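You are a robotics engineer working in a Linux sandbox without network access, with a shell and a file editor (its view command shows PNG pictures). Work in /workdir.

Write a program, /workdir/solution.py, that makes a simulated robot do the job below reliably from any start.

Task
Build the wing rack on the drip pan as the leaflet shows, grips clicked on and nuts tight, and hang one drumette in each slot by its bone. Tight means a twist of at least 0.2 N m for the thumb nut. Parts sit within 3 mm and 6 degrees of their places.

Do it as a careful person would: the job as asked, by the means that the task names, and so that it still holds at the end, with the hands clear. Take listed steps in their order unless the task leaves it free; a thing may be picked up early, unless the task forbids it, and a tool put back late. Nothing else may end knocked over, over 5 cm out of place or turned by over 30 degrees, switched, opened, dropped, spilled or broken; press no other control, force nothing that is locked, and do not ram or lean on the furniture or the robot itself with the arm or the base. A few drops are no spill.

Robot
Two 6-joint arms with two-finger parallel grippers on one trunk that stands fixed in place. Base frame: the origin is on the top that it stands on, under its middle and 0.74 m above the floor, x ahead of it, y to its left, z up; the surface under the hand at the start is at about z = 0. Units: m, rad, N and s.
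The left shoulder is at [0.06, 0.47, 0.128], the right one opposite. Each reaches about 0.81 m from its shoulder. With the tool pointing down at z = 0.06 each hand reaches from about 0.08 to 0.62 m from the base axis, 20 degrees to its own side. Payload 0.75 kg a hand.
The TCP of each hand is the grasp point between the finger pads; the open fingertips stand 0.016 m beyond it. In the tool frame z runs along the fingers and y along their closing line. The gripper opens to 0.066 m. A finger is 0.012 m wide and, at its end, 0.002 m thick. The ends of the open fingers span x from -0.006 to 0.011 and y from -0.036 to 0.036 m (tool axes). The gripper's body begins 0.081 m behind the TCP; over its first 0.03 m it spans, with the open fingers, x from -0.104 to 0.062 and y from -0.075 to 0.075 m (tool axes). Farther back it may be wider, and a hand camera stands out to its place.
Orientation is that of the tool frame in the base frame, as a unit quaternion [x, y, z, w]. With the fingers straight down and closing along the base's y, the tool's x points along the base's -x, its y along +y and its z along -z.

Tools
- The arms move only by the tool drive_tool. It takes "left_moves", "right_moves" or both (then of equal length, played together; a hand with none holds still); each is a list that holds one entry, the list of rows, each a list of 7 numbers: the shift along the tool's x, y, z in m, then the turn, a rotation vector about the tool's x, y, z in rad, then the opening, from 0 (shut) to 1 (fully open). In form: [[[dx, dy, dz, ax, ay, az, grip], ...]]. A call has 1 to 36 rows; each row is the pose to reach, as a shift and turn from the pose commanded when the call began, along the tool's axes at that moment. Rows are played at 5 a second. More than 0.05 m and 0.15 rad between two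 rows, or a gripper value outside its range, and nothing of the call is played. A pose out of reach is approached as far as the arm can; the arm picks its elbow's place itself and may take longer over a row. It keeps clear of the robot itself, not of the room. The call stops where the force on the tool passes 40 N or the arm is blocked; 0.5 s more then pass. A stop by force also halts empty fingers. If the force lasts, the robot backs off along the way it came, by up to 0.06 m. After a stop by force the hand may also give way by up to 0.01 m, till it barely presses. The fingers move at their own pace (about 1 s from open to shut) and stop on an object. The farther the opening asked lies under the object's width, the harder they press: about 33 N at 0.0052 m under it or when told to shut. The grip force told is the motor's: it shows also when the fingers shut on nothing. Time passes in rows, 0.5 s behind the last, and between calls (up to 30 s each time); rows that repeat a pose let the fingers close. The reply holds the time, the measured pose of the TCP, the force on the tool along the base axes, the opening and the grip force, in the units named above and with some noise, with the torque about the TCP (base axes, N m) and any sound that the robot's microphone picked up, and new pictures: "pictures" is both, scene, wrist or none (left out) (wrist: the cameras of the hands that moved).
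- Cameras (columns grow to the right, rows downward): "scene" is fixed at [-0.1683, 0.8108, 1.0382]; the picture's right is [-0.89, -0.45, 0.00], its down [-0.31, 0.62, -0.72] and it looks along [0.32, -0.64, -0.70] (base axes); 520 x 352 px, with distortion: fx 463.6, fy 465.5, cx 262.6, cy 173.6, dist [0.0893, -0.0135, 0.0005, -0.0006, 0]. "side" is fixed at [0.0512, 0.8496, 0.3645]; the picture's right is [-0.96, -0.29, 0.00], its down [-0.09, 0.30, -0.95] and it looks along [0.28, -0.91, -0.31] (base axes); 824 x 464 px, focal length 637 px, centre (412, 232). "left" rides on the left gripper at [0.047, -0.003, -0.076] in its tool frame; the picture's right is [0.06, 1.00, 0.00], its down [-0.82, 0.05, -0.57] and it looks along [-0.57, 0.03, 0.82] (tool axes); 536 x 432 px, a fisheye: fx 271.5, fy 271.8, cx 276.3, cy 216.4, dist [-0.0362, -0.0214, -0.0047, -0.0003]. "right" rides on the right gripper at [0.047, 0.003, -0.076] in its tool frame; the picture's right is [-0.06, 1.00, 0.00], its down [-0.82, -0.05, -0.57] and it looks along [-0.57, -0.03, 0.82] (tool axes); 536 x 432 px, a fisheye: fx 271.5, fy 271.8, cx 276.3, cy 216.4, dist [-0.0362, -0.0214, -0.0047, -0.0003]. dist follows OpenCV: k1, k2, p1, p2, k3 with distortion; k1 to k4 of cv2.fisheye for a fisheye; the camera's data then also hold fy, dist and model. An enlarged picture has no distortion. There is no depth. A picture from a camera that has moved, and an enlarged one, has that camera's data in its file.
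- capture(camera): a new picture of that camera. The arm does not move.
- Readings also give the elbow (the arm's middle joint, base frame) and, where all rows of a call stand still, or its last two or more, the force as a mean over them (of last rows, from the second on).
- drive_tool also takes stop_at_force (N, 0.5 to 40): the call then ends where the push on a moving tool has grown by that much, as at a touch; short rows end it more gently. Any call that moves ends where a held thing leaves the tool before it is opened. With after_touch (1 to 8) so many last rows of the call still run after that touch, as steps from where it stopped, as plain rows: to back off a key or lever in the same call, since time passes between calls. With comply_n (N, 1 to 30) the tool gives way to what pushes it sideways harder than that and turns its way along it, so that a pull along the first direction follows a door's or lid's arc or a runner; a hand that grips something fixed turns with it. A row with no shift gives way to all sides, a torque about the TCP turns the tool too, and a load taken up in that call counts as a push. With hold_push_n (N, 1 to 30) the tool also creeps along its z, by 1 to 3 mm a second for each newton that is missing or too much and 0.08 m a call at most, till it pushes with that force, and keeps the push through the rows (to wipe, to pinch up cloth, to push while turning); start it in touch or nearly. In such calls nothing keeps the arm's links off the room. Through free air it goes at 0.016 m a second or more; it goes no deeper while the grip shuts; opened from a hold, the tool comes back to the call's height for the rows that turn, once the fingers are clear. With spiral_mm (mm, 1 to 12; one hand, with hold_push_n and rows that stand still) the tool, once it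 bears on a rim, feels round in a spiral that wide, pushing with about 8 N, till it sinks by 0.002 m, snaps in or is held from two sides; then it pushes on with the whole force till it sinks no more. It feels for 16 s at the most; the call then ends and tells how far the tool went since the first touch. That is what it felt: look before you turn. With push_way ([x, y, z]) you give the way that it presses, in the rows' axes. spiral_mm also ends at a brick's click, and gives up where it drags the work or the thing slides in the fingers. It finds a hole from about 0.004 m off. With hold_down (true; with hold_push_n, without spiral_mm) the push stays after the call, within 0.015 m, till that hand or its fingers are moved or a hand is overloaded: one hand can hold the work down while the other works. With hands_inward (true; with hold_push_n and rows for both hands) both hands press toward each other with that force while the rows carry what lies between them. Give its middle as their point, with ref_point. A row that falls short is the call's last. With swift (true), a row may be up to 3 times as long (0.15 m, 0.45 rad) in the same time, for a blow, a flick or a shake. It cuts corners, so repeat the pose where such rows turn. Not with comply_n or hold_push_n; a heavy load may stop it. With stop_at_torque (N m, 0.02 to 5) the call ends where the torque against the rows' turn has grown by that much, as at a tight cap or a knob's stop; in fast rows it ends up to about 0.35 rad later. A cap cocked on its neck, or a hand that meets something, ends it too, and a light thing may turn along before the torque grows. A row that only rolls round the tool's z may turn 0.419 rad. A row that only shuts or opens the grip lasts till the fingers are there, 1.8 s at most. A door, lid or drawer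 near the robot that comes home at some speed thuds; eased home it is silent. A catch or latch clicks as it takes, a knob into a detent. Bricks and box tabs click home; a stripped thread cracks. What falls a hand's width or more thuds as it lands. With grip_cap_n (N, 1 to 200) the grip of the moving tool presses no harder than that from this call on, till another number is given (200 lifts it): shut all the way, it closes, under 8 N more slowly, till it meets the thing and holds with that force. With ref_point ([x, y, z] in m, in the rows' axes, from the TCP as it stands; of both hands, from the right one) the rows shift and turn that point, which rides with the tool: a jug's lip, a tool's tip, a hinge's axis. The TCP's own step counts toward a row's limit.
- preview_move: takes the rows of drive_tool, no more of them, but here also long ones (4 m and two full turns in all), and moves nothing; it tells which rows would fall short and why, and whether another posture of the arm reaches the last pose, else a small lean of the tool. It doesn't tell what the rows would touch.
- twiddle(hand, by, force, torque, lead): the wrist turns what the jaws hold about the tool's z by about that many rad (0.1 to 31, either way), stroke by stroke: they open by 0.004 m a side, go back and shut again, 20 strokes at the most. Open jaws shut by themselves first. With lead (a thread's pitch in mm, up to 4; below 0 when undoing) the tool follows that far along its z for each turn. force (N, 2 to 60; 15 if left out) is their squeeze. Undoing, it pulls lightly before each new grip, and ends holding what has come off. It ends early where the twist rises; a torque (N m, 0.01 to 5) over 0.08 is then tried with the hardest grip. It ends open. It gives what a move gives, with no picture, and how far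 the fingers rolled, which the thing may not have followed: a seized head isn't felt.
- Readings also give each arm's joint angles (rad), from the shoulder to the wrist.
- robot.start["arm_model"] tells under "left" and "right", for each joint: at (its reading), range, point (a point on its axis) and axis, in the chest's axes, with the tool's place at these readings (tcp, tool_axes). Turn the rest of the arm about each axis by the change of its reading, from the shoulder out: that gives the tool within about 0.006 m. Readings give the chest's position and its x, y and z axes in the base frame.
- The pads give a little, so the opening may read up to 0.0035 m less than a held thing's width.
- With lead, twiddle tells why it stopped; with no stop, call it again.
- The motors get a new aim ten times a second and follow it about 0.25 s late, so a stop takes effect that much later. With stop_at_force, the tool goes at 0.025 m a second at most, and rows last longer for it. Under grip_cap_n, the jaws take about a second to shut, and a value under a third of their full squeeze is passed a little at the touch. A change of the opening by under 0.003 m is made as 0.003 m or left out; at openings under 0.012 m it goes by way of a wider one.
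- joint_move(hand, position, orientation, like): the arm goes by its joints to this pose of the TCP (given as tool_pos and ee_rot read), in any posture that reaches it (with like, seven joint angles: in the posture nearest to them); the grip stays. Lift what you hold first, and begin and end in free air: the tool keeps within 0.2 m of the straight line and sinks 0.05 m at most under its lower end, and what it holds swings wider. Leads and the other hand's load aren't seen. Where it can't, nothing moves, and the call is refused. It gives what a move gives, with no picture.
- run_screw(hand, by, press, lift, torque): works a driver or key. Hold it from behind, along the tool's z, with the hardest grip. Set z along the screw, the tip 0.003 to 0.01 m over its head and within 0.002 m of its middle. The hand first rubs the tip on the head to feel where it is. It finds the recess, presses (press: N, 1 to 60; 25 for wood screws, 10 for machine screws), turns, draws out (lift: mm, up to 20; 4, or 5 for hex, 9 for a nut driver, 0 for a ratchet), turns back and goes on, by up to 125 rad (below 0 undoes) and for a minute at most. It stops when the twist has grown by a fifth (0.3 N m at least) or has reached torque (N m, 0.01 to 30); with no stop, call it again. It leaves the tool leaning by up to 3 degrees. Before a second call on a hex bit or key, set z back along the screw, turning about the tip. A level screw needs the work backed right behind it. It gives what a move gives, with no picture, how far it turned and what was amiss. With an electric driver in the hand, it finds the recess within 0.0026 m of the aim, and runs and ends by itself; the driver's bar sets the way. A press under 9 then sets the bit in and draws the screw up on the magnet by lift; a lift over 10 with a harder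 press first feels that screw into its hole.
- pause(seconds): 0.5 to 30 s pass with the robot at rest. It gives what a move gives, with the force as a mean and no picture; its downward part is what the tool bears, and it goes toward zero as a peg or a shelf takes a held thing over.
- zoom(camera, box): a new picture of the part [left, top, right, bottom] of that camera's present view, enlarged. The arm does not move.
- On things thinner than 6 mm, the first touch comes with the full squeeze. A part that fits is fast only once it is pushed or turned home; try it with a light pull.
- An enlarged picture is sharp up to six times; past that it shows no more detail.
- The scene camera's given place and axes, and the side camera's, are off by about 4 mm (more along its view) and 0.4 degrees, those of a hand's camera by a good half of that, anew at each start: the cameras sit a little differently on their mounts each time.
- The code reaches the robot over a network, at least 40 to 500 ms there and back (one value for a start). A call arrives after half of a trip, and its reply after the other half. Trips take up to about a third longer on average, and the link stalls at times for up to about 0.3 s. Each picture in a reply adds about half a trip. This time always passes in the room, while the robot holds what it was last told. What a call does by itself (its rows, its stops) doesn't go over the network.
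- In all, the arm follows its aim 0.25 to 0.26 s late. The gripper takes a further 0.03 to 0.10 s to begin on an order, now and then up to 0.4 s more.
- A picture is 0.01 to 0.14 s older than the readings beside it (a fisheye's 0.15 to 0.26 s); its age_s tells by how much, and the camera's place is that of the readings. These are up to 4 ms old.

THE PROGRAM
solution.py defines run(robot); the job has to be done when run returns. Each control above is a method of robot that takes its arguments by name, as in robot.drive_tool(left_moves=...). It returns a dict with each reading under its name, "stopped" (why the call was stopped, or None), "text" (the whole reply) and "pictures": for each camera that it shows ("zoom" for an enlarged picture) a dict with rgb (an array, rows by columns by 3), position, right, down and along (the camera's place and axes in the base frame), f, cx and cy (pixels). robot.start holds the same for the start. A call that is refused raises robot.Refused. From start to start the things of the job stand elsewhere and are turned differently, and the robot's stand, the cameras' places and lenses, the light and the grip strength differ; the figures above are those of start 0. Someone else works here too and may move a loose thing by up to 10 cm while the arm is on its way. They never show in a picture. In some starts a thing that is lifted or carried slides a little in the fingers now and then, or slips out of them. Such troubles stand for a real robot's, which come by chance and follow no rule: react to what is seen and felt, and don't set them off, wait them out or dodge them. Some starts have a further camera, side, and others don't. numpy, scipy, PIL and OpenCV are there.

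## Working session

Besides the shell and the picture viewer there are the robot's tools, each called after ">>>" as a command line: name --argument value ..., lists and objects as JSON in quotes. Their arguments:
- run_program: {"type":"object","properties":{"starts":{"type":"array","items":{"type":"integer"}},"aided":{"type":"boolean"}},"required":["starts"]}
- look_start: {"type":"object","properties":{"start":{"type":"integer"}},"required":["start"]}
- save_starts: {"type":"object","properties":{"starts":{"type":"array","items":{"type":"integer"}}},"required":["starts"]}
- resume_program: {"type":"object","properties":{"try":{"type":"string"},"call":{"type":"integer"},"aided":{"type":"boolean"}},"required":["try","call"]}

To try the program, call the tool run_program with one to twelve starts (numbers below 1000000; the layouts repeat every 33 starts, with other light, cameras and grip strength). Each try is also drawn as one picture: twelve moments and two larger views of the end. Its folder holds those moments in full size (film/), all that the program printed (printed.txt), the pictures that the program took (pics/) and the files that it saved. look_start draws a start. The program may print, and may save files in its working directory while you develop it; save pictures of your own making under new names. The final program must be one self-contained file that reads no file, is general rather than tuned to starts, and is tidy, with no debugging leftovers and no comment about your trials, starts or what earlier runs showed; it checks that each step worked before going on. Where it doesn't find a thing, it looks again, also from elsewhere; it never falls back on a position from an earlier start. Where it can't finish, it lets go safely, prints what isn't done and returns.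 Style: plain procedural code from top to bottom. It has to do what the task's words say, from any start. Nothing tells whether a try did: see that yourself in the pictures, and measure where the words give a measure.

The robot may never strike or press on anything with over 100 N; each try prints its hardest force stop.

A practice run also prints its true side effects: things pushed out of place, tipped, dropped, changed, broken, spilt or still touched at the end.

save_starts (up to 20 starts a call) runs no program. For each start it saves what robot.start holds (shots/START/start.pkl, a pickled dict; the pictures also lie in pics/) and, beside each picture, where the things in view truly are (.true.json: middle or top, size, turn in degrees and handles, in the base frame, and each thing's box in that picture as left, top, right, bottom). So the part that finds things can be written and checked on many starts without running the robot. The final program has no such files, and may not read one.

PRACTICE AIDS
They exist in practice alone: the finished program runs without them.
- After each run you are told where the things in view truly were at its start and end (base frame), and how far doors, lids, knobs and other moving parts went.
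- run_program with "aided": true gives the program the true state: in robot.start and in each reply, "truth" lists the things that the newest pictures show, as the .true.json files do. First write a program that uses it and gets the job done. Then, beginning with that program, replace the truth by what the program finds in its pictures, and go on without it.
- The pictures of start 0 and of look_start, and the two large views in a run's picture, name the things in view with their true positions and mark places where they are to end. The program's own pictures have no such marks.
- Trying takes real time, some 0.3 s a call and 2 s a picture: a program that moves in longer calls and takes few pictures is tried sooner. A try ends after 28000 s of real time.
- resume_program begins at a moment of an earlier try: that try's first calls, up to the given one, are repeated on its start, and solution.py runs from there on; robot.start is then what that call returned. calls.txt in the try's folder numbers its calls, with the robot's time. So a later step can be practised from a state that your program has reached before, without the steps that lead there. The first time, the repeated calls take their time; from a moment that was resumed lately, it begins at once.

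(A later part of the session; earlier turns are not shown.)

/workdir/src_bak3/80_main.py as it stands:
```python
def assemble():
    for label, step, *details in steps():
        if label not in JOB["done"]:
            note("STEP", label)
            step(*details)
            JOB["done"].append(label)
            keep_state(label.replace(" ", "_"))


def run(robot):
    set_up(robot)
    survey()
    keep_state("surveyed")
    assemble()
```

```bash
cd /workdir && cat src/60_handle.py
```

```text
# ---------------------------------------------------------------- choosing a grasp

def hold(height, inset, width, openings, yaws, pitches=range(-30, 41, 10), best=0, ahead=3, offsets=(0,), roll=0, cost=0.0):
    """Ways to take a kind, as tool poses in its frame: this height on it lies so far behind the fingertips (mm, degrees)."""
    grasps = []
    for yaw, pitch, offset, wide in product(yaws, pitches, offsets, openings):
        rot = turn([roll * DEG, 0, 0]) @ pointing_down(yaw * DEG, pitch * DEG)
        pos = (np.array([offset, 0, height]) - rot @ [ahead, 0, 16 - inset]) * MM
        grasps.append(dict(pose=(pos, rot), width=width * MM, opening=wide * MM, release=openings[-1] * MM,
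                           cost=cost + 0.2 * (pitch < 0) + abs(pitch - best) / 50 + abs(offset) / 20 + (openings[0] - wide) / 8))
    return grasps


ENDS, SIDES, ANY_PITCH = (0, 180), (0, 90, 180, 270), range(-180, 180, 10)
# the grasps with which each kind is fitted
GRASPS = dict(grip=hold(11, 6.5, 18, (34, 25), ENDS, range(-30, 31, 10)),
              cup=hold(21, 9, 45, (62, 54), ALL_ROUND),
              post=hold(72, 15, 16, (34,), SIDES, best=10),
              plate=hold(13, 7, 6, (24,), ENDS, (0, 10, 20)),
              nut=hold(11.5, 7, 26.2, (42, 35), ALL_ROUND, (0,), ahead=0.5),
              drumette=hold(75.7, 10.5, 18, (38, 29), ALL_ROUND, best=10),
              pan=hold(9, 3, 56.2, (66,), ALL_ROUND, (0, 10, 20)))
# the grasps with which a thing that lies badly is set on a better spot
SPARE_GRASPS = dict(grip=hold(11, 6.5, 18, (34, 25), ENDS, offsets=(0, -20, 20))
                    + hold(14.5, 4, 18, (34, 25), ENDS, offsets=(0, -20, 20), cost=1)
                    + [grasp for roll in (90, -90) for grasp in hold(9, 1, 18, (32, 24), ENDS, offsets=(0, -20, 20), roll=roll)],
                    cup=hold(18, 7, 45, (62, 54), ALL_ROUND, ANY_PITCH),
                    post=hold(72, 5, 16, (34,), SIDES, ANY_PITCH),
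                    plate=[],
                    nut=hold(11.5, 6, 26.2, (42, 35), ALL_ROUND, ANY_PITCH) + hold(13.5, 3, 26.2, (42, 35), ALL_ROUND, cost=1),
                    drumette=hold(75.7, 4.5, 18, (38, 29), ALL_ROUND, ANY_PITCH))
# the yaws at which each kind looks the same
SYMMETRY = dict(grip=ENDS, cup=ALL_ROUND, post=SIDES, plate=ENDS, nut=ALL_ROUND, drumette=ALL_ROUND)
# the leans (about x and y, in degrees) from which a kind falls back on its foot
RIGHTING = dict(grip=((40, 0), (-40, 0)), cup=((0, 15), (0, 30)), nut=((0, 10), (0, 20)))


def plan_move(thing, start, goals, grasps, lift, suits=None):
    """The hand, grasp and goal that take a thing from start most easily, or None. Goals are (pose, cost)."""
    ignore = [one for one in THINGS if one is thing or one["seat"] and thing["name"] == "pan"]
    things, known, options = {hand: surroundings(hand, ignore, alone=True) for hand in HANDS}, {}, []

    def cost_of(hand, pose, width, crowding=False):
        key = hand, width, crowding, (np.r_[pose[0] * 10, pose[1].ravel()].round(3) + 0.0).tobytes()
        if key not in known:
            known[key] = crowding_cost(pose, width, things[hand], lift) if crowding else posture_cost(hand, pose, width, lift)
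        return known[key]

    for hand, grasp in product(HANDS, grasps):
        first = compose(start, grasp["pose"])
        if first[1][2, 2] < -0.4 and abs(first[1][2, 1]) < 0.5:
            tried = sum(plan["hand"] == hand and norm(plan["grasp"]["pose"][1] - grasp["pose"][1]) < 0.4 for plan in thing["tried"])
            cost = grasp["cost"] + cost_of(hand, first, grasp["opening"]) + 2 * tried
            for goal, extra in goals if cost < np.inf else ():
                last = compose(goal, grasp["pose"])
                if suits is None or suits(last):
                    options.append(dict(cost=cost + extra + cost_of(hand, last, grasp["release"]), thing=thing, hand=hand,
                                        grasp=grasp, goal=goal, goals=goals, place=None, first=first, last=last))
    return cheapest(options, lambda plan: cost_of(plan["hand"], plan["first"], plan["grasp"]["opening"], True)
                    + cost_of(plan["hand"], plan["last"], plan["grasp"]["release"], True))


def free_spots(thing):
    """Level points well apart, on the rack or the bare table, with room for a thing and the fingers round it."""
    if thing["name"] == "plate":
        return [thing["home"][0]]
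    others = [one for one in THINGS if one is not thing and one["value"] is not None and not one["hand"]]
    depots = [seat_pose(place)[0] for place in DEPOTS[bool(seated("plate"))].get(thing["name"], ())]
    spots = [depot for depot in depots if all(one["seat"] or norm(one["value"][0] - depot) > 0.05 for one in others)]
    points = TABLE[::6, ::6][area((0.08, 0.46), (-0.42, 0.42))[::6, ::6]]
    placed = [(one["value"], PAN_BULK if one["name"] == "pan" else one["shape"]) for one in others]
    room = np.min([((points + 0.005 * UP) @ planes[:, :3].T + planes[:, 3]).max(1)
                   for pose, shape in placed + FIXTURES for _, planes, _, _ in solids_of(None, pose, shape)], axis=0)
    for k in np.argsort(-room):
        if room[k] > 0.02 + np.abs(thing["shape"]["bulk"][:, :2]).max() and all(norm(points[k] - spot) > 0.08 for spot in spots):
            spots.append(points[k])
    return spots


def resting_goals(thing, spots):
    """The (pose, cost) in which a thing may be let go on these (point, cost) so that it comes to stand upright."""
    leans = [(0, 0), *(RIGHTING.get(thing["name"], ()) if tilt_of(pose_of(thing)[1]) > 40 * DEG else ())]
    yaws = heading(thing) + np.array(ENDS if thing["name"] == "plate" else ALL_ROUND) * DEG
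    return [(resting(thing["shape"], spin(yaw) @ turn(np.array([*lean, 0]) * DEG), point), cost + norm(lean) / 15)
            for (point, cost), yaw, lean in product(spots, yaws, leans)]


# ---------------------------------------------------------------- taking things up and setting them down

IN_HAND = np.array([0.8 * MM, 0.5 * MM, 0.8 * MM, 0.7 * DEG, 1.0 * DEG, 0.7 * DEG])
SLIPPED = np.array([4 * MM, 0.5 * MM, 4 * MM, 1 * DEG, 8 * DEG, 1.5 * DEG])


def refit(views, things, guesses, need=None):
    """As fit_best; a drumette first gets the oval shape that suits these views best."""
    def share(shape):
        thing["shape"] = shape
        return match(views, [thing])[0]["share"]

    thing = things[0]
    if thing["name"] == "drumette":
        set_thing(thing, *guesses[0], thing["hand"])
        thing["shape"] = max(OVAL_DRUMETTES, key=share)
    return fit_best(views, things, guesses, need_of(thing) + 0.06, need)


def guesses_in_hand(thing):
    """A held thing is where it was, or it has slid or pivoted between the pads."""
    pos, rot = thing["value"]
    pivots = [turn([0, angle * DEG, 0]) for angle in (15, -15, 30, -30)]
    shifts = np.array([(0, 0, 7), (0, 0, 13), (7, 0, 0), (-7, 0, 0)]) * MM
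    poses = [(pos, rot)] + [(pos + shift, rot) for shift in shifts] + [(PAD + pivot @ (pos - PAD), pivot @ rot) for pivot in pivots]
    return [((pos, rot), IN_HAND)] + [(pose, SLIPPED) for pose in poses]


def top_of(thing):
    return outline_of(thing)[:, 2].max()


def hover(hand, thing, grasp):
    """Go to where the open fingers stand well over a thing."""
    park(other(hand))
    ARM[hand]["grip"] = max(grasp["opening"] / FULL_OPENING, 0.8)
    pose = compose(pose_of(thing), grasp["pose"])
    travel(hand, backed_off(pose, top_of(thing) - pose[0][2] + 0.05))


def examine(hand, thing):
    """See from close by exactly how a thing stands."""
    pose, (_, z, _, turned) = thing["value"], STANDING[thing["name"]][:4]
    views = [wide_view(hand) if thing["name"] in ("plate", "pan") else close_view(hand, outline_of(thing), 22)]
    if thing["name"] == "pan":
        carry_along(3)
        seen = fit(views, [thing], 0.3)
        carry_along()
    else:
        seen = refit(views, [thing], [(pose, spread(4, min(z, 1.2), max(turned, 3), lean)) for lean in (0.4, 2.5)])
    if not seen or norm(thing["value"][0] - pose[0]) > 0.015 or not looks_right(views[0], thing):
        raise lose(thing)


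def seize(hand, thing, grasp):
    """Come down on a thing and shut the fingers on it."""
    pose = compose(pose_of(thing), grasp["pose"])
    ARM[hand]["grip"] = grasp["opening"] / FULL_OPENING
    move(hand, backed_off(pose, min(top_of(thing) - pose[0][2] + 0.02, 0.03)))
    settle(hand, 1.5 * MM)
    move(hand, pose, 0.005)
    miss = settle(hand, 0.9 * MM, 1.5 * MM)
    pos, rot = compose(inverse(tool_pose(hand)), pose_of(thing))
    set_grip(hand, 0, grip_cap_n=200)
    note("take", thing["name"], "miss", miss * 1000, "width", opening(hand) * 1000, "force", LINK["reading"][hand + "_gripper_force"], "moved", (tool_pose(hand)[0] - pose[0]) * 1000)
    if not grasp["width"] - 0.005 < opening(hand) < grasp["width"] + 0.003:
        set_grip(hand, grasp["opening"])
        move(hand, backed_off(pose, top_of(thing) - pose[0][2] + 0.04))
        raise Trouble(f"the fingers missed the {thing['name']}") if thing["seat"] else lose(thing)
    centred, square_on = inverse(grasp["pose"])
    pitched = turn(turn_vector(rot @ square_on.T) * [0, 1, 0])
    set_thing(thing, ([pos[0], centred[1], pos[2]], pitched @ square_on), IN_HAND, hand)
    thing["width"] = opening(hand)


def take(plan):
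    hand, thing = plan["hand"], plan["thing"]
    thing["plan"] = plan
    thing["tried"].append(plan)
    hover(hand, thing, plan["grasp"])
    examine(hand, thing)
    seize(hand, thing, plan["grasp"])


def tool_for(thing, goal):
    return compose(goal, inverse(thing["value"]))


def let_go(hand):
    """Open a little and draw the hand clear. A thing that has entered its place counts as seated, till it is looked at."""
    thing = held_by(hand)
    thing["seat"] = thing["plan"]["place"] if engaged(thing) else None
    set_thing(thing, pose_of(thing), spread(1.5, 1, 1.5, 1))
    press(hand, 0)
    set_grip(hand, thing["plan"]["grasp"]["release"])
    pos, rot = aim_of(hand)
    if abs(rot[2, 1]) > 0.6:
        move(hand, (pos - 0.03 * unit(flat(rot[:, 2])), rot), 0.006)
    move(hand, backed_off(aim_of(hand), max(top_of(thing) - pos[2], 0) + 0.045))
    ARM[hand]["grip"] = 1.0


def put_away(hand, goals=()):
    """Set the held thing down at the easiest of these (pose, cost) or on any free spot; upright, if that can be done."""
    thing = held_by(hand)
    width, things, spots = thing["plan"]["grasp"]["release"], surroundings(hand, alone=True), free_spots(thing)
    goals = [*goals, *resting_goals(thing, [(spot, 6) for spot in spots])]
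    for look in (True, False):
        poses = [(tool_for(thing, goal), cost) for goal, cost in goals]
        for spot, yaw in product(spots, ALL_ROUND):
            pos, rot = tool_for(thing, resting(thing["shape"], pointing_down(yaw * DEG) @ thing["value"][1], spot))
            poses.append((raised((pos, rot), max(0.02 - pos[2], 0)), 20))
        best = cheapest([dict(pose=pose, cost=cost + posture_cost(hand, pose, width, 0.02)) for pose, cost in poses],
                        lambda option: crowding_cost(option["pose"], width, things, 0.02), np.inf)
        if not best:
            raise Trouble(f"there is no room to set the {thing['name']} down")
        note("put away", thing["name"], best["cost"], best["pose"][0] * 1000, "tool", best["pose"][1][:, 2] * 10)
        travel(hand, raised(best["pose"], 0.02))
        if look:
            refit([close_view(hand, outline_of(thing), 40)], [thing], guesses_in_hand(thing), 0.3)
    move(hand, raised(best["pose"], 0.004), 0.008)
    settle(hand, 1.5 * MM, 2 * MM)
    rise(hand, -0.004, 0.003)
    press(hand, 2)
    note("   low", lowest_of(pose_of(thing), thing["shape"]) * 1000, LINK["reading"][hand + "_ft_force"])
    let_go(hand)
    thing["inspected"] = tilt_of(thing["value"][1]) < 5 * DEG


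# ---------------------------------------------------------------- places on the pan

# how far a fitted part may stand from its drawn place
SEAT_PLAY = dict(grip=spread(0.7, 0.5, 1, 1), cup=spread(0.7, 0.5, 0, 0.2), post=spread(0.25, 0.6, 0.7, 0.5),
                 plate=spread(1, 0.7, 0.4, 0.3), nut=spread(1, 1, 0, 0.5), drumette=spread(2, 1.5, 0, 3))
# how high over its place each kind enters it
DEPTH = dict(grip=(RIB_TOP - TAB_TOP) * MM, cup=(RING_TOP - PAN_FLOOR) * MM, post=(SOCKET_TOP - PAN_FLOOR) * MM,
             plate=(STUD_TOP - SHOULDER) * MM, nut=(STUD_TOP - SHOULDER - PLATE_TOP) * MM, drumette=18 * MM)


def seat(x=0.0, y=0.0, z=0.0):
    """A place on the pan, in mm."""
    return np.array([x, y, z]) * MM, np.eye(3)


# where things may be set down between two grasps, before the plate is on and after
PAN_DEPOTS = [seat(x, y, PAN_FLOOR) for x in (-75, 75) for y in (-42, 42)]
DEPOTS = dict(grip=PAN_DEPOTS, cup=PAN_DEPOTS), dict(nut=[seat(x, 0, RACK_TOP) for x in (-92, 92)])


def seat_pose(place):
    return compose(named("pan")[0]["value"], place)


def seated(name):
    return [thing for thing in named(name) if thing["seat"]]


def occupant(name, place):
    return next((thing for thing in seated(name) if norm(thing["seat"][0] - place[0]) < MM), None)


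def carry_along(shift=0.0):
    """Allow for a shift of the pan by so many mm, and put the fitted parts where that leaves them."""
    pan, cov = named("pan")[0], BELIEF["cov"]
    loosen(pan, spread(shift, 0.02 * shift, shift / 3, 0.01 * shift))
    for thing in THINGS:
        if thing["seat"] and not thing["hand"]:
            thing["value"] = seat_pose(thing["seat"])
            lever = twists_of(pan["value"][0] - thing["value"][0], np.eye(3))
            cov[thing["index"], :] = lever @ cov[pan["index"], :]
            cov[:, thing["index"]] = cov[:, pan["index"]] @ lever.T
            loosen(thing, SEAT_PLAY[thing["name"]])


def bearers(name, place):
    """The parts that this kind rests on, or that show best where those are."""
    if name == "nut":
        return [post for post in seated("post") if norm(flat(post["seat"][0] - place[0])) < 0.01] + seated("plate")
    return seated("plate") if name == "drumette" else (seated("post") if name == "plate" else []) + named("pan")


def target(name, place):
    """The pose of a place, as the parts that bear it truly stand."""
    parts = bearers(name, place)
    base = parts[-1]
    pos, rot = compose(base["value"], compose(inverse(base["seat"]), place) if base["seat"] else place)
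    tips = sorted((spot_on(post, z=STUD_TOP * MM) for post in parts[:-1]), key=lambda tip: tip[0])
    if len(tips) == 2:
        rot = spin(bearing(tips[1] - tips[0]) - heading(base)) @ rot
    return (flat(np.mean(tips, axis=0)) + pos * UP if tips else pos), rot


def off_target(thing, place):
    """How far a thing is from a place, along the pan's axes."""
    return (pose_of(thing)[0] - target(thing["name"], place)[0]) @ named("pan")[0]["value"][1]


def engaged(thing):
    """Whether a thing has entered the place that it is meant for."""
    place = thing["plan"]["place"]
    off = off_target(thing, place) if place else UP
    return thing["clicked"] or norm(off[:2]) < 0.015 and off[2] < DEPTH[thing["name"]] - 0.003


def find_pan():
    """Find the pan anew, and with it all that is fitted to it."""
    pan, views = named("pan")[0], []
    pose = flat(pan["value"][0]), spin(heading(pan))
    for view in views_round(pose[0]):
        views.append(view)
        set_thing(pan, pose, spread(1))
        carry_along(10)
        if not fit(views[-2:], [pan] + seated("plate"), 0.33) and (len(views) < 3 or spot([pan], views, around(pose[0], 0.15))):
            set_thing(pan, pose, spread(10))
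        else:
            pan["lost"] = False
            return carry_along()
    raise Trouble("the pan is not to be seen")


def side_views(hand):
    """Both ends of the rack, seen from beside it."""
    views = []
    for x in (-90, 90):
        middle = seat_pose(seat(x, 0, 90))[0]
        views.append(look_from(hand, middle, bearing(middle - shoulder(hand)), 0.29, 35 * DEG, 20 * DEG))
        views += [close_view(hand, np.vstack([outline_of(post, low=0.07), spot_on(post, z=0.15)]), 25) for post in seated("post")]
    return views


def sight(thing, place, views, shift=4):
    """See exactly how the held thing and its place stand."""
    parts = bearers(thing["name"], place)
    carry_along(shift)
    if not fit(views, parts[-1:], 0.3):
        raise lose(named("pan")[0])
    carry_along(0.5)
    if not refit(views, [thing, *parts], guesses_in_hand(thing), 0.28):
        raise Trouble(f"the {thing['name']} does not show between the fingers")


def take_aim(hand, thing, place, height):
    """Hold the thing at this height over a place, and look at both."""
    name = thing["name"]
    pos, rot = raised(tool_for(thing, target(name, place)), height)
    if name == "plate":
        travel(hand, (pos, rot))
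        views = [wide_view(hand)] + side_views(other(hand))
    elif name == "drumette":
        travel(hand, (pos, rot))
        views = [wide_view(hand), close_view(hand, outline_of(thing), 40)]
    else:
        travel(hand, (pos - 0.015 * unit(flat(rot[:, 0])), rot))
        patch = seat_pose(place)[0] + DEPTH[name] * UP + 0.02 * np.array([[1, 1, 0], [1, -1, 0], [-1, 1, 0], [-1, -1, 0]])
        views = [wide_view(hand), close_view(hand, np.vstack([outline_of(thing, high=0.03), patch]))]
    sight(thing, place, views)
    if spare_reach(hand, tool_for(thing, target(name, place))) < -0.002:
        raise Trouble(f"the {name} cannot be brought to its place as it is held")


def bring(hand, thing, place, height, step, rest=0):
    """Move the held thing straight to this height over a place. Tells how high over it the thing then is."""
    move(hand, raised(tool_for(thing, target(thing["name"], place)), height), step, rest)
    return off_target(thing, place)[2]


def dip(hand, thing, place):
    """Bring the held thing down on the mouth of its place. Tells whether it went in."""
    depth = DEPTH[thing["name"]]
    press(hand, 0)
    bring(hand, thing, place, depth + 0.005, 0.006)
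    miss = settle(hand, 0.6 * MM, 2 * MM, thing["value"][0], 0.003 if thing["name"] == "plate" else 0.009)
    if bring(hand, thing, place, depth - 0.006, 0.003, rest=1) > depth - 0.003:
        note("   first", off_target(thing, place) * 1000)
        press(hand, 4)
    note("enter", thing["name"], "miss", miss * 1000, "off", off_target(thing, place) * 1000, "depth", depth * 1000, "turn", turn_vector(pose_of(thing)[1] @ target(thing["name"], place)[1].T) / DEG)
    return engaged(thing)


def lower_into(hand, thing, place, force, stop=0.0, short=0.003):
    """Lower the held thing into its place, down to the height stop or at most short of it, and press it there."""
    depth = DEPTH[thing["name"]]
    for _ in range(3):
        take_aim(hand, thing, place, depth + 0.018)
        if any(dip(hand, thing, place) for _ in range(2)):
            height, aim = off_target(thing, place)[2], depth
            while aim > stop and height < aim + 0.006:
                aim = max(height - 0.009, stop)
                height = bring(hand, thing, place, aim, 0.004)
                note("   sink", off_target(thing, place) * 1000)
            press(hand, force)
            note("home", thing["name"], "off", off_target(thing, place) * 1000, LINK["reading"][hand + "_ft_force"])
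            if thing["clicked"] or off_target(thing, place)[2] < stop + short:
                return
        press(hand, 0)
        bring(hand, thing, place, depth + 0.012, 0.005)
    raise Trouble(f"the {thing['name']} does not go into its place")


def look_at_place(thing):
    """Find a seated thing at its place, from over it and if need be from other sides."""
    name, hand, place = thing["name"], thing["plan"]["hand"], thing["seat"]
    support, turned = bearers(name, place)[-1:], STANDING[name][3] / 2
    carry_along()
    hover(hand, thing, thing["plan"]["grasp"])
    for swing in (0, 0.9, -0.9):
        middle = flat(middle_of(thing)) + top_of(thing) * UP
        views = [look_from(hand, middle, bearing(middle - shoulder(hand)) + swing, 0.19, 15 * DEG, 5 * DEG) if swing else wide_view(hand)]
        carry_along(8 if swing else 4)
        if name != "plate":
            fit(views, support, 0.3)
            views.append(close_view(hand, outline_of(thing), 25))
        pose = target(name, place)
        guesses = [(pose, spread(3, 0.8 if name == "drumette" else 2, turned, 1.5)), (raised(pose, DEPTH[name] / 3), spread(5, 5, turned, 4))]
        if refit(views, [thing] + support * (name != "plate"), guesses, 0.3) and (name == "drumette" or looks_right(views[0], thing)):
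            note("seated", name, off_target(thing, place) * 1000, "lean", turn_vector(thing["value"][1] @ pose[1].T) / DEG)
            return
    raise lose(thing)
```

```bash
cd /workdir && cat src/70_job.py src/80_main.py src/90_dev.py
```

```text
# ---------------------------------------------------------------- fitting each kind

THREAD, THREAD_PITCH = 6 * MM, 1 * MM


def click_on(hand, grip, place):
    lower_into(hand, grip, place, 24, short=0.006)
    for force in (31, 37):
        if not grip["clicked"]:
            press(hand, force)


def set_in_ring(hand, cup, place):
    lower_into(hand, cup, place, 4)


def plug_in(hand, post, place):
    lower_into(hand, post, place, 12, short=0.022)


def lay_on_posts(hand, plate, place):
    lower_into(hand, plate, place, 5)


def start_on_stud(hand, nut, place):
    lower_into(hand, nut, place, 3, stop=THREAD)
    press(hand, 0)
    run_down(hand, nut, 30, 0.41, 10)


def run_down(hand, nut, angle, step, force):
    """Turn the held nut on its stud by about this angle, stroke by stroke. Tells whether it got snug."""
    grasp, place = nut["plan"]["grasp"], nut["plan"]["place"]
    pose = compose((pose_of(nut)[0], target("nut", place)[1]), grasp["pose"])
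    height, width = max(off_target(nut, place)[2], 0), grasp["width"] + 0.012
    things = surroundings(hand, [one for one in THINGS if one["seat"]])
    half = next((half for half in np.arange(1.4, 0.6, -0.1) if abs(roll_of(hand, pose)) + half < 2.95 and all(
        clearance(turned_by(pose, way * half), width, things) > 0.012 for way in (1, -1))), 0.6)
    for stroke in range(round(angle / (2 * half))):
        roll(hand, -2 * half if stroke else -half, width)
        move(hand, turned_by(raised(pose, -min(stroke * half / np.pi * THREAD_PITCH, height)), -half), 0.005)
        miss = settle(hand, 1.5 * MM, 3 * MM, roll=0.05)
        stopped = roll(hand, 2 * half, 0, step, grip_cap_n=force, stop_at_torque=0.2)
        note("   stroke", half, miss * 1000, (tool_pose(hand)[0] - aim_of(hand)[0]) * 1000, twist_on(hand), opening(hand) * 1000)
        if stopped:
            return "torque" in stopped
    return False


def twist_on(hand):
    return LINK["reading"][hand + "_wrist_torque"][2]


def twist_home(hand, friction, least):
    """Twist the held nut on in small steps. Tells whether it has twice withstood the least twist."""
    twists, stopped = [], None
    press(hand, 5)
    while len(twists) < 10 and sum(twist > 0.34 for twist in twists) < 2 and not stopped:
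        stopped = roll(hand, 0.09, 0, 0.04)
        twists.append(twist_on(hand) - friction)
    note("twists", np.array(twists) * 100, "friction", friction, opening(hand) * 1000)
    return sum(twist > least for twist in twists) >= 2


def hang(hand, drumette, place):
    """Slide the bone into its slot from the side."""
    def out(distance):
        return place[0] + [0, distance * np.sign(place[0][1]), 0], place[1]

    take_aim(hand, drumette, out(0.05), 0.07)
    for _ in range(2):
        bring(hand, drumette, out(0.05), 0.01, 0.015)
        bring(hand, drumette, out(0.028), 0.01, 0.01)
        settle(hand, 1.2 * MM, 2.5 * MM, neck_in_hand(drumette))
        if slide_home(hand, drumette, place, 0.01):
            return
    bring(hand, drumette, out(0.05), 0.01, 0.01)
    raise Trouble("the bone does not go into its slot")


def neck_in_hand(drumette):
    return drumette["value"][0] + drumette["value"][1][:, 2] * 0.064


def slide_home(hand, drumette, place, lift):
    """Slide the bone to the end of its slot and lower the knuckle as far as the fingers allow. Tells whether it is in."""
    bring(hand, drumette, place, lift, 0.006, rest=1)
    sight(drumette, place, [wide_view(hand), close_view(hand, outline_of(drumette, low=0.03), 40)], shift=2)
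    note("hang in", off_target(drumette, place) * 1000, LINK["reading"][hand + "_ft_force"])
    if norm(off_target(drumette, place)[:2]) > 0.008:
        return False
    goal = target("drumette", place)
    room = lowest_of(tool_for(drumette, goal), fingers_shape(29)) - goal[0][2] - KNUCKLE * MM
    bring(hand, drumette, place, max(0.0015 - room, 0.001), 0.004)
    settle(hand, 1.0 * MM, 2 * MM, neck_in_hand(drumette))
    note("hang down", off_target(drumette, place) * 1000, "room", room * 1000, LINK["reading"][hand + "_ft_force"])
    return True


def push_deeper(drumette):
    """Take a drumette that hangs short of its place by the top of its knuckle, and slide it home."""
    hand, grasp = drumette["plan"]["hand"], drumette["plan"]["grasp"]
    hover(hand, drumette, grasp)
    seize(hand, drumette, dict(grasp, pose=raised(grasp["pose"], 0.007)))
    rise(hand, 0.004, 0.003)
    drumette["pushed"] = True
    slide_home(hand, drumette, drumette["seat"], 0.004)
    let_go(hand)


def from_outside(pose):
    """The fingers close along the rack, and the hand's camera is on the side away from it."""
    pan = named("pan")[0]["value"]
    return (pose[1][:, 0] @ pan[1][:, 1]) * np.sign((pose[0] - pan[0]) @ pan[1][:, 1]) > 0.75


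# per kind: how it is fitted, which tool poses suit that, and how high over its place it may be seen afterwards
FITTING = dict(grip=(click_on, None, 1.5 * MM), cup=(set_in_ring, None, 2.5 * MM), post=(plug_in, None, 2.5 * MM),
               plate=(lay_on_posts, None, 2.5 * MM), nut=(start_on_stud, lambda pose: pose[1][0, 0] < -0.8, THREAD + 3 * MM),
               drumette=(hang, from_outside, 4 * MM))


# ---------------------------------------------------------------- the steps of the leaflet
# Each step makes one try from whatever state it meets, and tells whether its aim is reached.

def candidates(name, place):
    """The loose things that may go to this place, each found and looked at."""
    loose = [thing for thing in named(name) if not thing["seat"]]
    for thing in loose:
        if thing["lost"] or thing["value"] is None:
            find_again(thing)
        if not thing["inspected"]:
            inspect(thing)
    if name == "drumette":
        loose = sorted(loose, key=lambda thing: -thing["value"][0][1] * np.sign(place[0][1]))[:(len(loose) - 1) % 6 + 1]
    return sorted(loose, key=lambda thing: norm(thing["value"][0] - seat_pose(place)[0]))[:2]


def plan_route(name, place):
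    """The first move on the easiest way of a loose thing of this kind to the place. It may end on a free spot."""
    def direct(thing, start):
        plan = plan_move(thing, start, goals, GRASPS[name], lift, FITTING[name][1])
        return plan and dict(plan, place=(place[0], named("pan")[0]["value"][1].T @ plan["goal"][1]))

    release = raised(place, 0.008 if name == "drumette" else 0)
    goals = [(seat_pose(turned_by(release, yaw * DEG)), 0) for yaw in SYMMETRY[name]]
    loose, lift = candidates(name, place), DEPTH[name] + 0.006
    plans = [direct(thing, thing["value"]) for thing in loose]
    for thing in loose if all(not plan or plan["cost"] > 6 for plan in plans) else ():
        onward = [(spot, direct(thing, (spot, np.eye(3)))) for spot in free_spots(thing)]
        spots = [(spot, plan["cost"] + 2) for spot, plan in onward if plan]
        plans.append(plan_move(thing, thing["value"], resting_goals(thing, spots), SPARE_GRASPS[name], lift))
    if not any(plans):
        for thing in loose:
            thing["inspected"] = False
        raise Trouble(f"no {name} can be taken hold of")
    plan = min(filter(None, plans), key=lambda plan: plan["cost"])
    note("plan", name, plan["hand"], "cost", plan["cost"], "open", plan["grasp"]["opening"] * 1000, "tool", plan["first"][1][:, 2] * 10, plan["last"][1][:, 2] * 10, "from", plan["thing"]["value"][0] * 1000, "to", plan["place"][0] * 1000 if plan["place"] else ("spot", plan["goal"][0] * 1000))
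    return plan


def sits_right(thing):
    """Whether a seated thing is seen where it belongs."""
    name, place = thing["name"], thing["seat"]
    look_at_place(thing)
    off, lean = off_target(thing, place), tilt_of(target(name, place)[1].T @ thing["value"][1])
    if name == "drumette":
        off, lean = off + (thing["value"][1][:, 2] - UP) @ named("pan")[0]["value"][1] * 0.06, 0
    return norm(off[:2]) < (6 if thing["pushed"] else 3) * MM and off[2] < FITTING[name][2] and lean < 4.5 * DEG


def install(name, place):
    """Bring a thing of this kind to its place."""
    thing = occupant(name, place)
    if not thing:
        plan = plan_route(name, place)
        hand, thing = plan["hand"], plan["thing"]
        take(plan)
        rise(hand, DEPTH[name] + 0.006, 0.008)
        keep_state("holding")
        if not plan["place"]:
            put_away(hand, plan["goals"])
            thing["tried"].pop()
            return False
        FITTING[name][0](hand, thing, plan["place"])
        let_go(hand)
        if not thing["seat"]:
            raise lose(thing)
    if thing["clicked"] or sits_right(thing):
        return True
    if name == "drumette" and engaged(thing):
        push_deeper(thing)
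    else:
        thing.update(seat=None, inspected=False)
    return False


def screw_down(place):
    """Start a nut on its stud, then with fresh grips turn it snug and tight."""
    snug, least = False, 0.27
    for _ in range(10):
        if not install("nut", place):
            return False
        nut = occupant("nut", place)
        hand, down = nut["plan"]["hand"], off_target(nut, place)[2] < 3 * MM
        for angle in (-0.3, 0.3) if snug else ():
            roll(hand, angle, FULL_OPENING)
        friction = twist_on(hand)
        seize(hand, nut, nut["plan"]["grasp"])
        if snug:
            tight, snug, least = twist_home(hand, friction, least), False, max(least - 0.03, 0.21)
        else:
            tight, snug = False, run_down(hand, nut, 13, 0.12, 200)
        let_go(hand)
        if tight and down:
            return True
    return False


def working_place(pan):
    """The pose of the pan, near its present one, in which the arms reach all of the rack best."""
    pos, yaw = pan["value"][0], heading(pan)
    things = [(pose_of(one), one["shape"]) for one in THINGS if one["value"] is not None and one is not pan and not one["seat"]] + FIXTURES
    free = min(least_gap([(pan["value"], PAN_BULK)], things), 0.008)

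    def worth(pose):
        far, near, middle = (pose[0] + pose[1] @ [x * MM, 0, 0.15] for x in (SOCKET_X, -SOCKET_X, 0))
        margins = [max(spare_reach(hand, (far, pointing_down(0))) - 0.006 * (hand == "left") for hand in HANDS),
                   spare_reach("right", (far, pointing_down(90 * DEG, 25 * DEG))),
                   spare_reach("left", (middle, pointing_down(0, 20 * DEG))), norm(near[:2]) - 0.11]
        return min(*margins, 0.015) - 0.05 * abs(pose[0][1] - pos[1]) - 0.02 * abs(bearing(pose[1][:, 0]))

    poses = [(np.array([x, pos[1] + dy, 0]), spin(yaw + change)) for x in np.arange(0.225, 0.28, 0.005)
             for dy in np.arange(-0.06, 0.041, 0.005) for change in np.arange(-12, 13, 2) * DEG]
    for goal in sorted(poses, key=worth, reverse=True):
        way = [(pos + share * (goal[0] - pos), spin(yaw + share * (bearing(goal[1][:, 0]) - yaw))) for share in (1, 0.75, 0.5, 0.25)]
        if all(least_gap([(pose, PAN_BULK)], things) >= free - MM for pose in way):
            note("working place", goal[0] * 1000, bearing(goal[1][:, 0]) / DEG, worth(goal) * 1000, "from", pos * 1000, yaw / DEG)
            return goal
    raise Trouble("there is no room to draw the pan nearer")


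def draw_pan_nearer():
    """Slide the pan by its ring to where both posts are in reach from straight above."""
    pan = named("pan")[0]
    goal = working_place(pan)
    plan = plan_move(pan, pan["value"], [(goal, 0)], GRASPS["pan"], 0.025)
    if not plan:
        raise Trouble("the pan cannot be taken hold of")
    hand = plan["hand"]
    take(plan)
    for _ in range(4):
        miss, (pos, rot) = flat(goal[0] - pose_of(pan)[0]), aim_of(hand)
        note("slide", miss * 1000, (bearing(goal[1][:, 0]) - heading(pan)) / DEG)
        if norm(miss) > 2 * MM:
            move(hand, (pos + miss, spin(bearing(goal[1][:, 0]) - heading(pan)) @ rot), 0.006)
    pos, rot = tool_pose(hand)
    move(hand, (flat(pos) + aim_of(hand)[0] * UP, rot), 0.005)
    let_go(hand)
    set_thing(pan, (flat(pan["value"][0]), spin(heading(pan))), spread(1, 0.2, 2))
    rise(hand, 0.06)
    examine(hand, pan)
    return norm(pan["value"][0] - goal[0]) < 0.008


def steps():
    drumettes = [(f"{hand} drumette {k + 1}", seat((2.5 - k) * SLOT_PITCH, side_of(hand) * SLOT_SEAT, RACK_TOP - KNUCKLE))
                 for hand in HANDS for k in range(6)]
    return ([("finding the parts", survey)]
            + [(f"grip {k + 1}", install, "grip", seat(0, y, TAB_TOP)) for k, y in enumerate((-RIB_Y, RIB_Y))]
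            + [("steam cup", install, "cup", seat(0, 0, PAN_FLOOR)), ("drawing the pan into reach", draw_pan_nearer)]
            + [(f"post {k + 1}", install, "post", seat(x, 0, PAN_FLOOR)) for k, x in enumerate((-SOCKET_X, SOCKET_X))]
            + [("plate", install, "plate", seat(0, 0, PLATE_FOOT))]
            + [(f"nut {k + 1}", screw_down, seat(x, 0, RACK_TOP)) for k, x in enumerate((-SOCKET_X, SOCKET_X))]
            + [(label, install, "drumette", place) for label, place in drumettes]
            + [(f"last look at {label}", install, "drumette", place) for label, place in drumettes])
def recover():
    """After trouble: get the hands empty and clear, and know where the pan is."""
    call("pause", seconds=1)
    for hand in HANDS:
        thing = held_by(hand)
        if thing and (thing["name"] == "pan" or engaged(thing)):
            thing["lost"] = thing["name"] == "pan"
            let_go(hand)
        elif slipped_out(hand):
            lose(thing)
            let_go(hand)
        elif thing:
            press(hand, 0)
            rise(hand, 0.02, 0.008)
            put_away(hand)
        elif clearance(aim_of(hand), opening(hand), surroundings(hand, alone=True)) < 0.01:
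            set_grip(hand, opening(hand) + 0.008)
            rise(hand, 0.05)
    if named("pan")[0]["lost"]:
        find_pan()


def accomplish(step, *details):
    """Try a step until it has worked. Tells whether it has."""
    troubled = False
    for thing in THINGS:
        thing["tried"] = []
    for _ in range(10):
        try:
            if troubled:
                recover()
            troubled = False
            if step(*details):
                return True
        except (Trouble, np.linalg.LinAlgError) as trouble:
            print("Trouble:", trouble)
            note("TROUBLE", trouble)
            troubled = True
    return False


def stand_clear():
    recover()
    for hand in HANDS:
        park(hand)
    return True


def work_through(pending):
    for label, *step in list(pending):
        note("STEP", label)
        if not accomplish(*step):
            break
        pending.pop(0)
        JOB["done"] = label; keep_state(label.replace(" ", "_"))
    if not accomplish(stand_clear):
        print("The hands could not be drawn clear.")
    print("Not done: " + ", ".join(label for label, *_ in pending) if pending else "The rack is built and all twelve drumettes hang.")


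def run(robot):
    set_up(robot)
    work_through(steps())
# ---------------------------------------------------------------- development only
import pickle, traceback, os, time as _time, copy as _copy
np.set_printoptions(precision=1, suppress=True, linewidth=200)
DEV = dict(n=0, calls=0, log=None, t0=0)
JOB = dict(done=None)


def note(*a):
    if DEV["log"] is None:
        DEV["log"] = open("log.txt", "w")
    print("%4d %6.1f" % (DEV["calls"], LINK["reading"]["time"]), *["%.2f" % x if isinstance(x, (float, np.floating)) else x for x in a], file=DEV["log"], flush=True)


def keep_state(name):
    shapes = {id(s): k for k, s in SHAPES.items()}
    saved = [(t, t["shape"]) for t in THINGS]
    for t, s in saved:
        t["shape"] = shapes.get(id(s), s)
    pickle.dump((ARM, BELIEF, THINGS, DEV["calls"], {k: v for k, v in LINK["reading"].items() if k not in ("pictures", "arm_model")}, FIXTURES, globals().get("JOB")), open("state_%s.pkl" % name, "wb"))
    for t, s in saved:
        t["shape"] = s
    note("state", name)


def take_state(data):
    a, b, c, DEV["calls"], reading, f, job = data
    ARM.clear(); ARM.update(a); BELIEF.clear(); BELIEF.update(b); THINGS[:] = c; FIXTURES[:] = f
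    LINK["reading"] = reading
    if job is not None:
        JOB.clear(); JOB.update(job)
    for t in THINGS:
        if isinstance(t["shape"], str) or "corners" not in t["shape"]:
            t["shape"] = SHAPES[t["name"]]
        for k, v in dict(plan=None, home=t["value"], inspected=t["name"] not in ("grip", "cup", "nut"), lost=False, tried=[], width=0.0, clicked=False, pushed=False).items():
            t.setdefault(k, v)
    for k, (pose, shape) in enumerate(FIXTURES):
        if "corners" not in shape:
            shape["corners"] = shape["bulk"]


def resume(robot, run, name):
    import glob
    LINK["robot"] = robot
    take_state(pickle.load(open(glob.glob("/workdir/runs/%s*/state_%s.pkl" % (run, name))[0], "rb")))
    labels = [s[0] for s in steps()]
    done = JOB.get("done")
    return steps()[labels.index(done) + 1 if isinstance(done, str) else 1:]


_call, _match, _make_view, _run = call, match, make_view, run


def call(control, **arguments):
    reply = _call(control, **arguments)
    DEV["calls"] += 1
    if "left_tool_pos" in reply:
        extra = [l for l in reply["text"].split("\n") if l and not l.startswith(("left_", "right_", "chest", "time")) and "joints allow" not in l]
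        if extra or reply["stopped"]:
            note("  *", control, reply["stopped"], " | ".join(extra)[:400])
    with open("replies.pkl", "ab") as f:
        pickle.dump((DEV["calls"], control, arguments, {k: v for k, v in reply.items() if k != "pictures"}, {h: _copy.deepcopy({k: ARM[h].get(k) for k in ("joints", "command", "way", "bias")}) for h in HANDS}), f)
    return reply


def make_view(hand, picture):
    view = _make_view(hand, picture)
    DEV["n"] += 1
    view["n"] = DEV["n"]
    pickle.dump(dict(view, image=cv2.imencode(".png", picture["rgb"])[1]), open("view_%03d.pkl" % DEV["n"], "wb"))
    return view


def overlay(view, things, text=""):
    image = np.ascontiguousarray(view["image"][..., ::-1]).clip(0, 255).astype(np.uint8)
    solids = blockers(view)
    for t in things:
        if t["value"] is not None:
            for u in expected_edges(view, t, solids)[1]:
                cv2.circle(image, tuple(int(x) for x in u * 16), 12, (0, 255, 0), -1, cv2.LINE_AA, 4)
    cv2.putText(image, str(text), (3, 16), 0, 0.5, (255, 255, 0), 1)
    return image


def match(views, things, need=np.inf):
    if DEV.get("offline") or np.isinf(need).all():
        return _match(views, things, need)
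    DEV["f"] = DEV.get("f", 0) + 1
    name = "%03d_%d" % (views[-1]["n"] if views else 0, DEV["f"])
    saved = DEV["log"]; DEV["log"] = open(os.devnull, "w"); keep_state("fit" + name); DEV["log"] = saved
    pickle.dump(([v["n"] for v in views], [[t is x for x in THINGS].index(True) for t in things], need), open("args_fit%s.pkl" % name, "wb"))
    before = [t["value"] for t in things]
    results = _match(views, things, need)
    shares = np.array([r["share"] for r in results])
    note("fit", name, " ".join("%s %.2f d%s r%s" % (t["name"], s, (t["value"][0] - b[0]) * 1000, turn_vector(t["value"][1] @ b[1].T) / DEG) for t, s, b in zip(things, shares, before)), "" if (shares >= need).all() else "REJECTED")
    for v in views:
        cv2.imwrite("fit_%s_%03d.jpg" % (name, v["n"]), overlay(v, things, name + " " + " ".join("%s %.2f" % (t["name"], s) for t, s in zip(things, shares))))
    return results


def run(robot):
    t0 = _time.time()
    try:
        _run(robot)
    except Exception:
        print(traceback.format_exc()[-900:])
        note(traceback.format_exc())
    note("end", "real", _time.time() - t0, "cpu", _time.process_time(), "rss", __import__("resource").getrusage(0).ru_maxrss // 1000)
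    keep_state("end")
```

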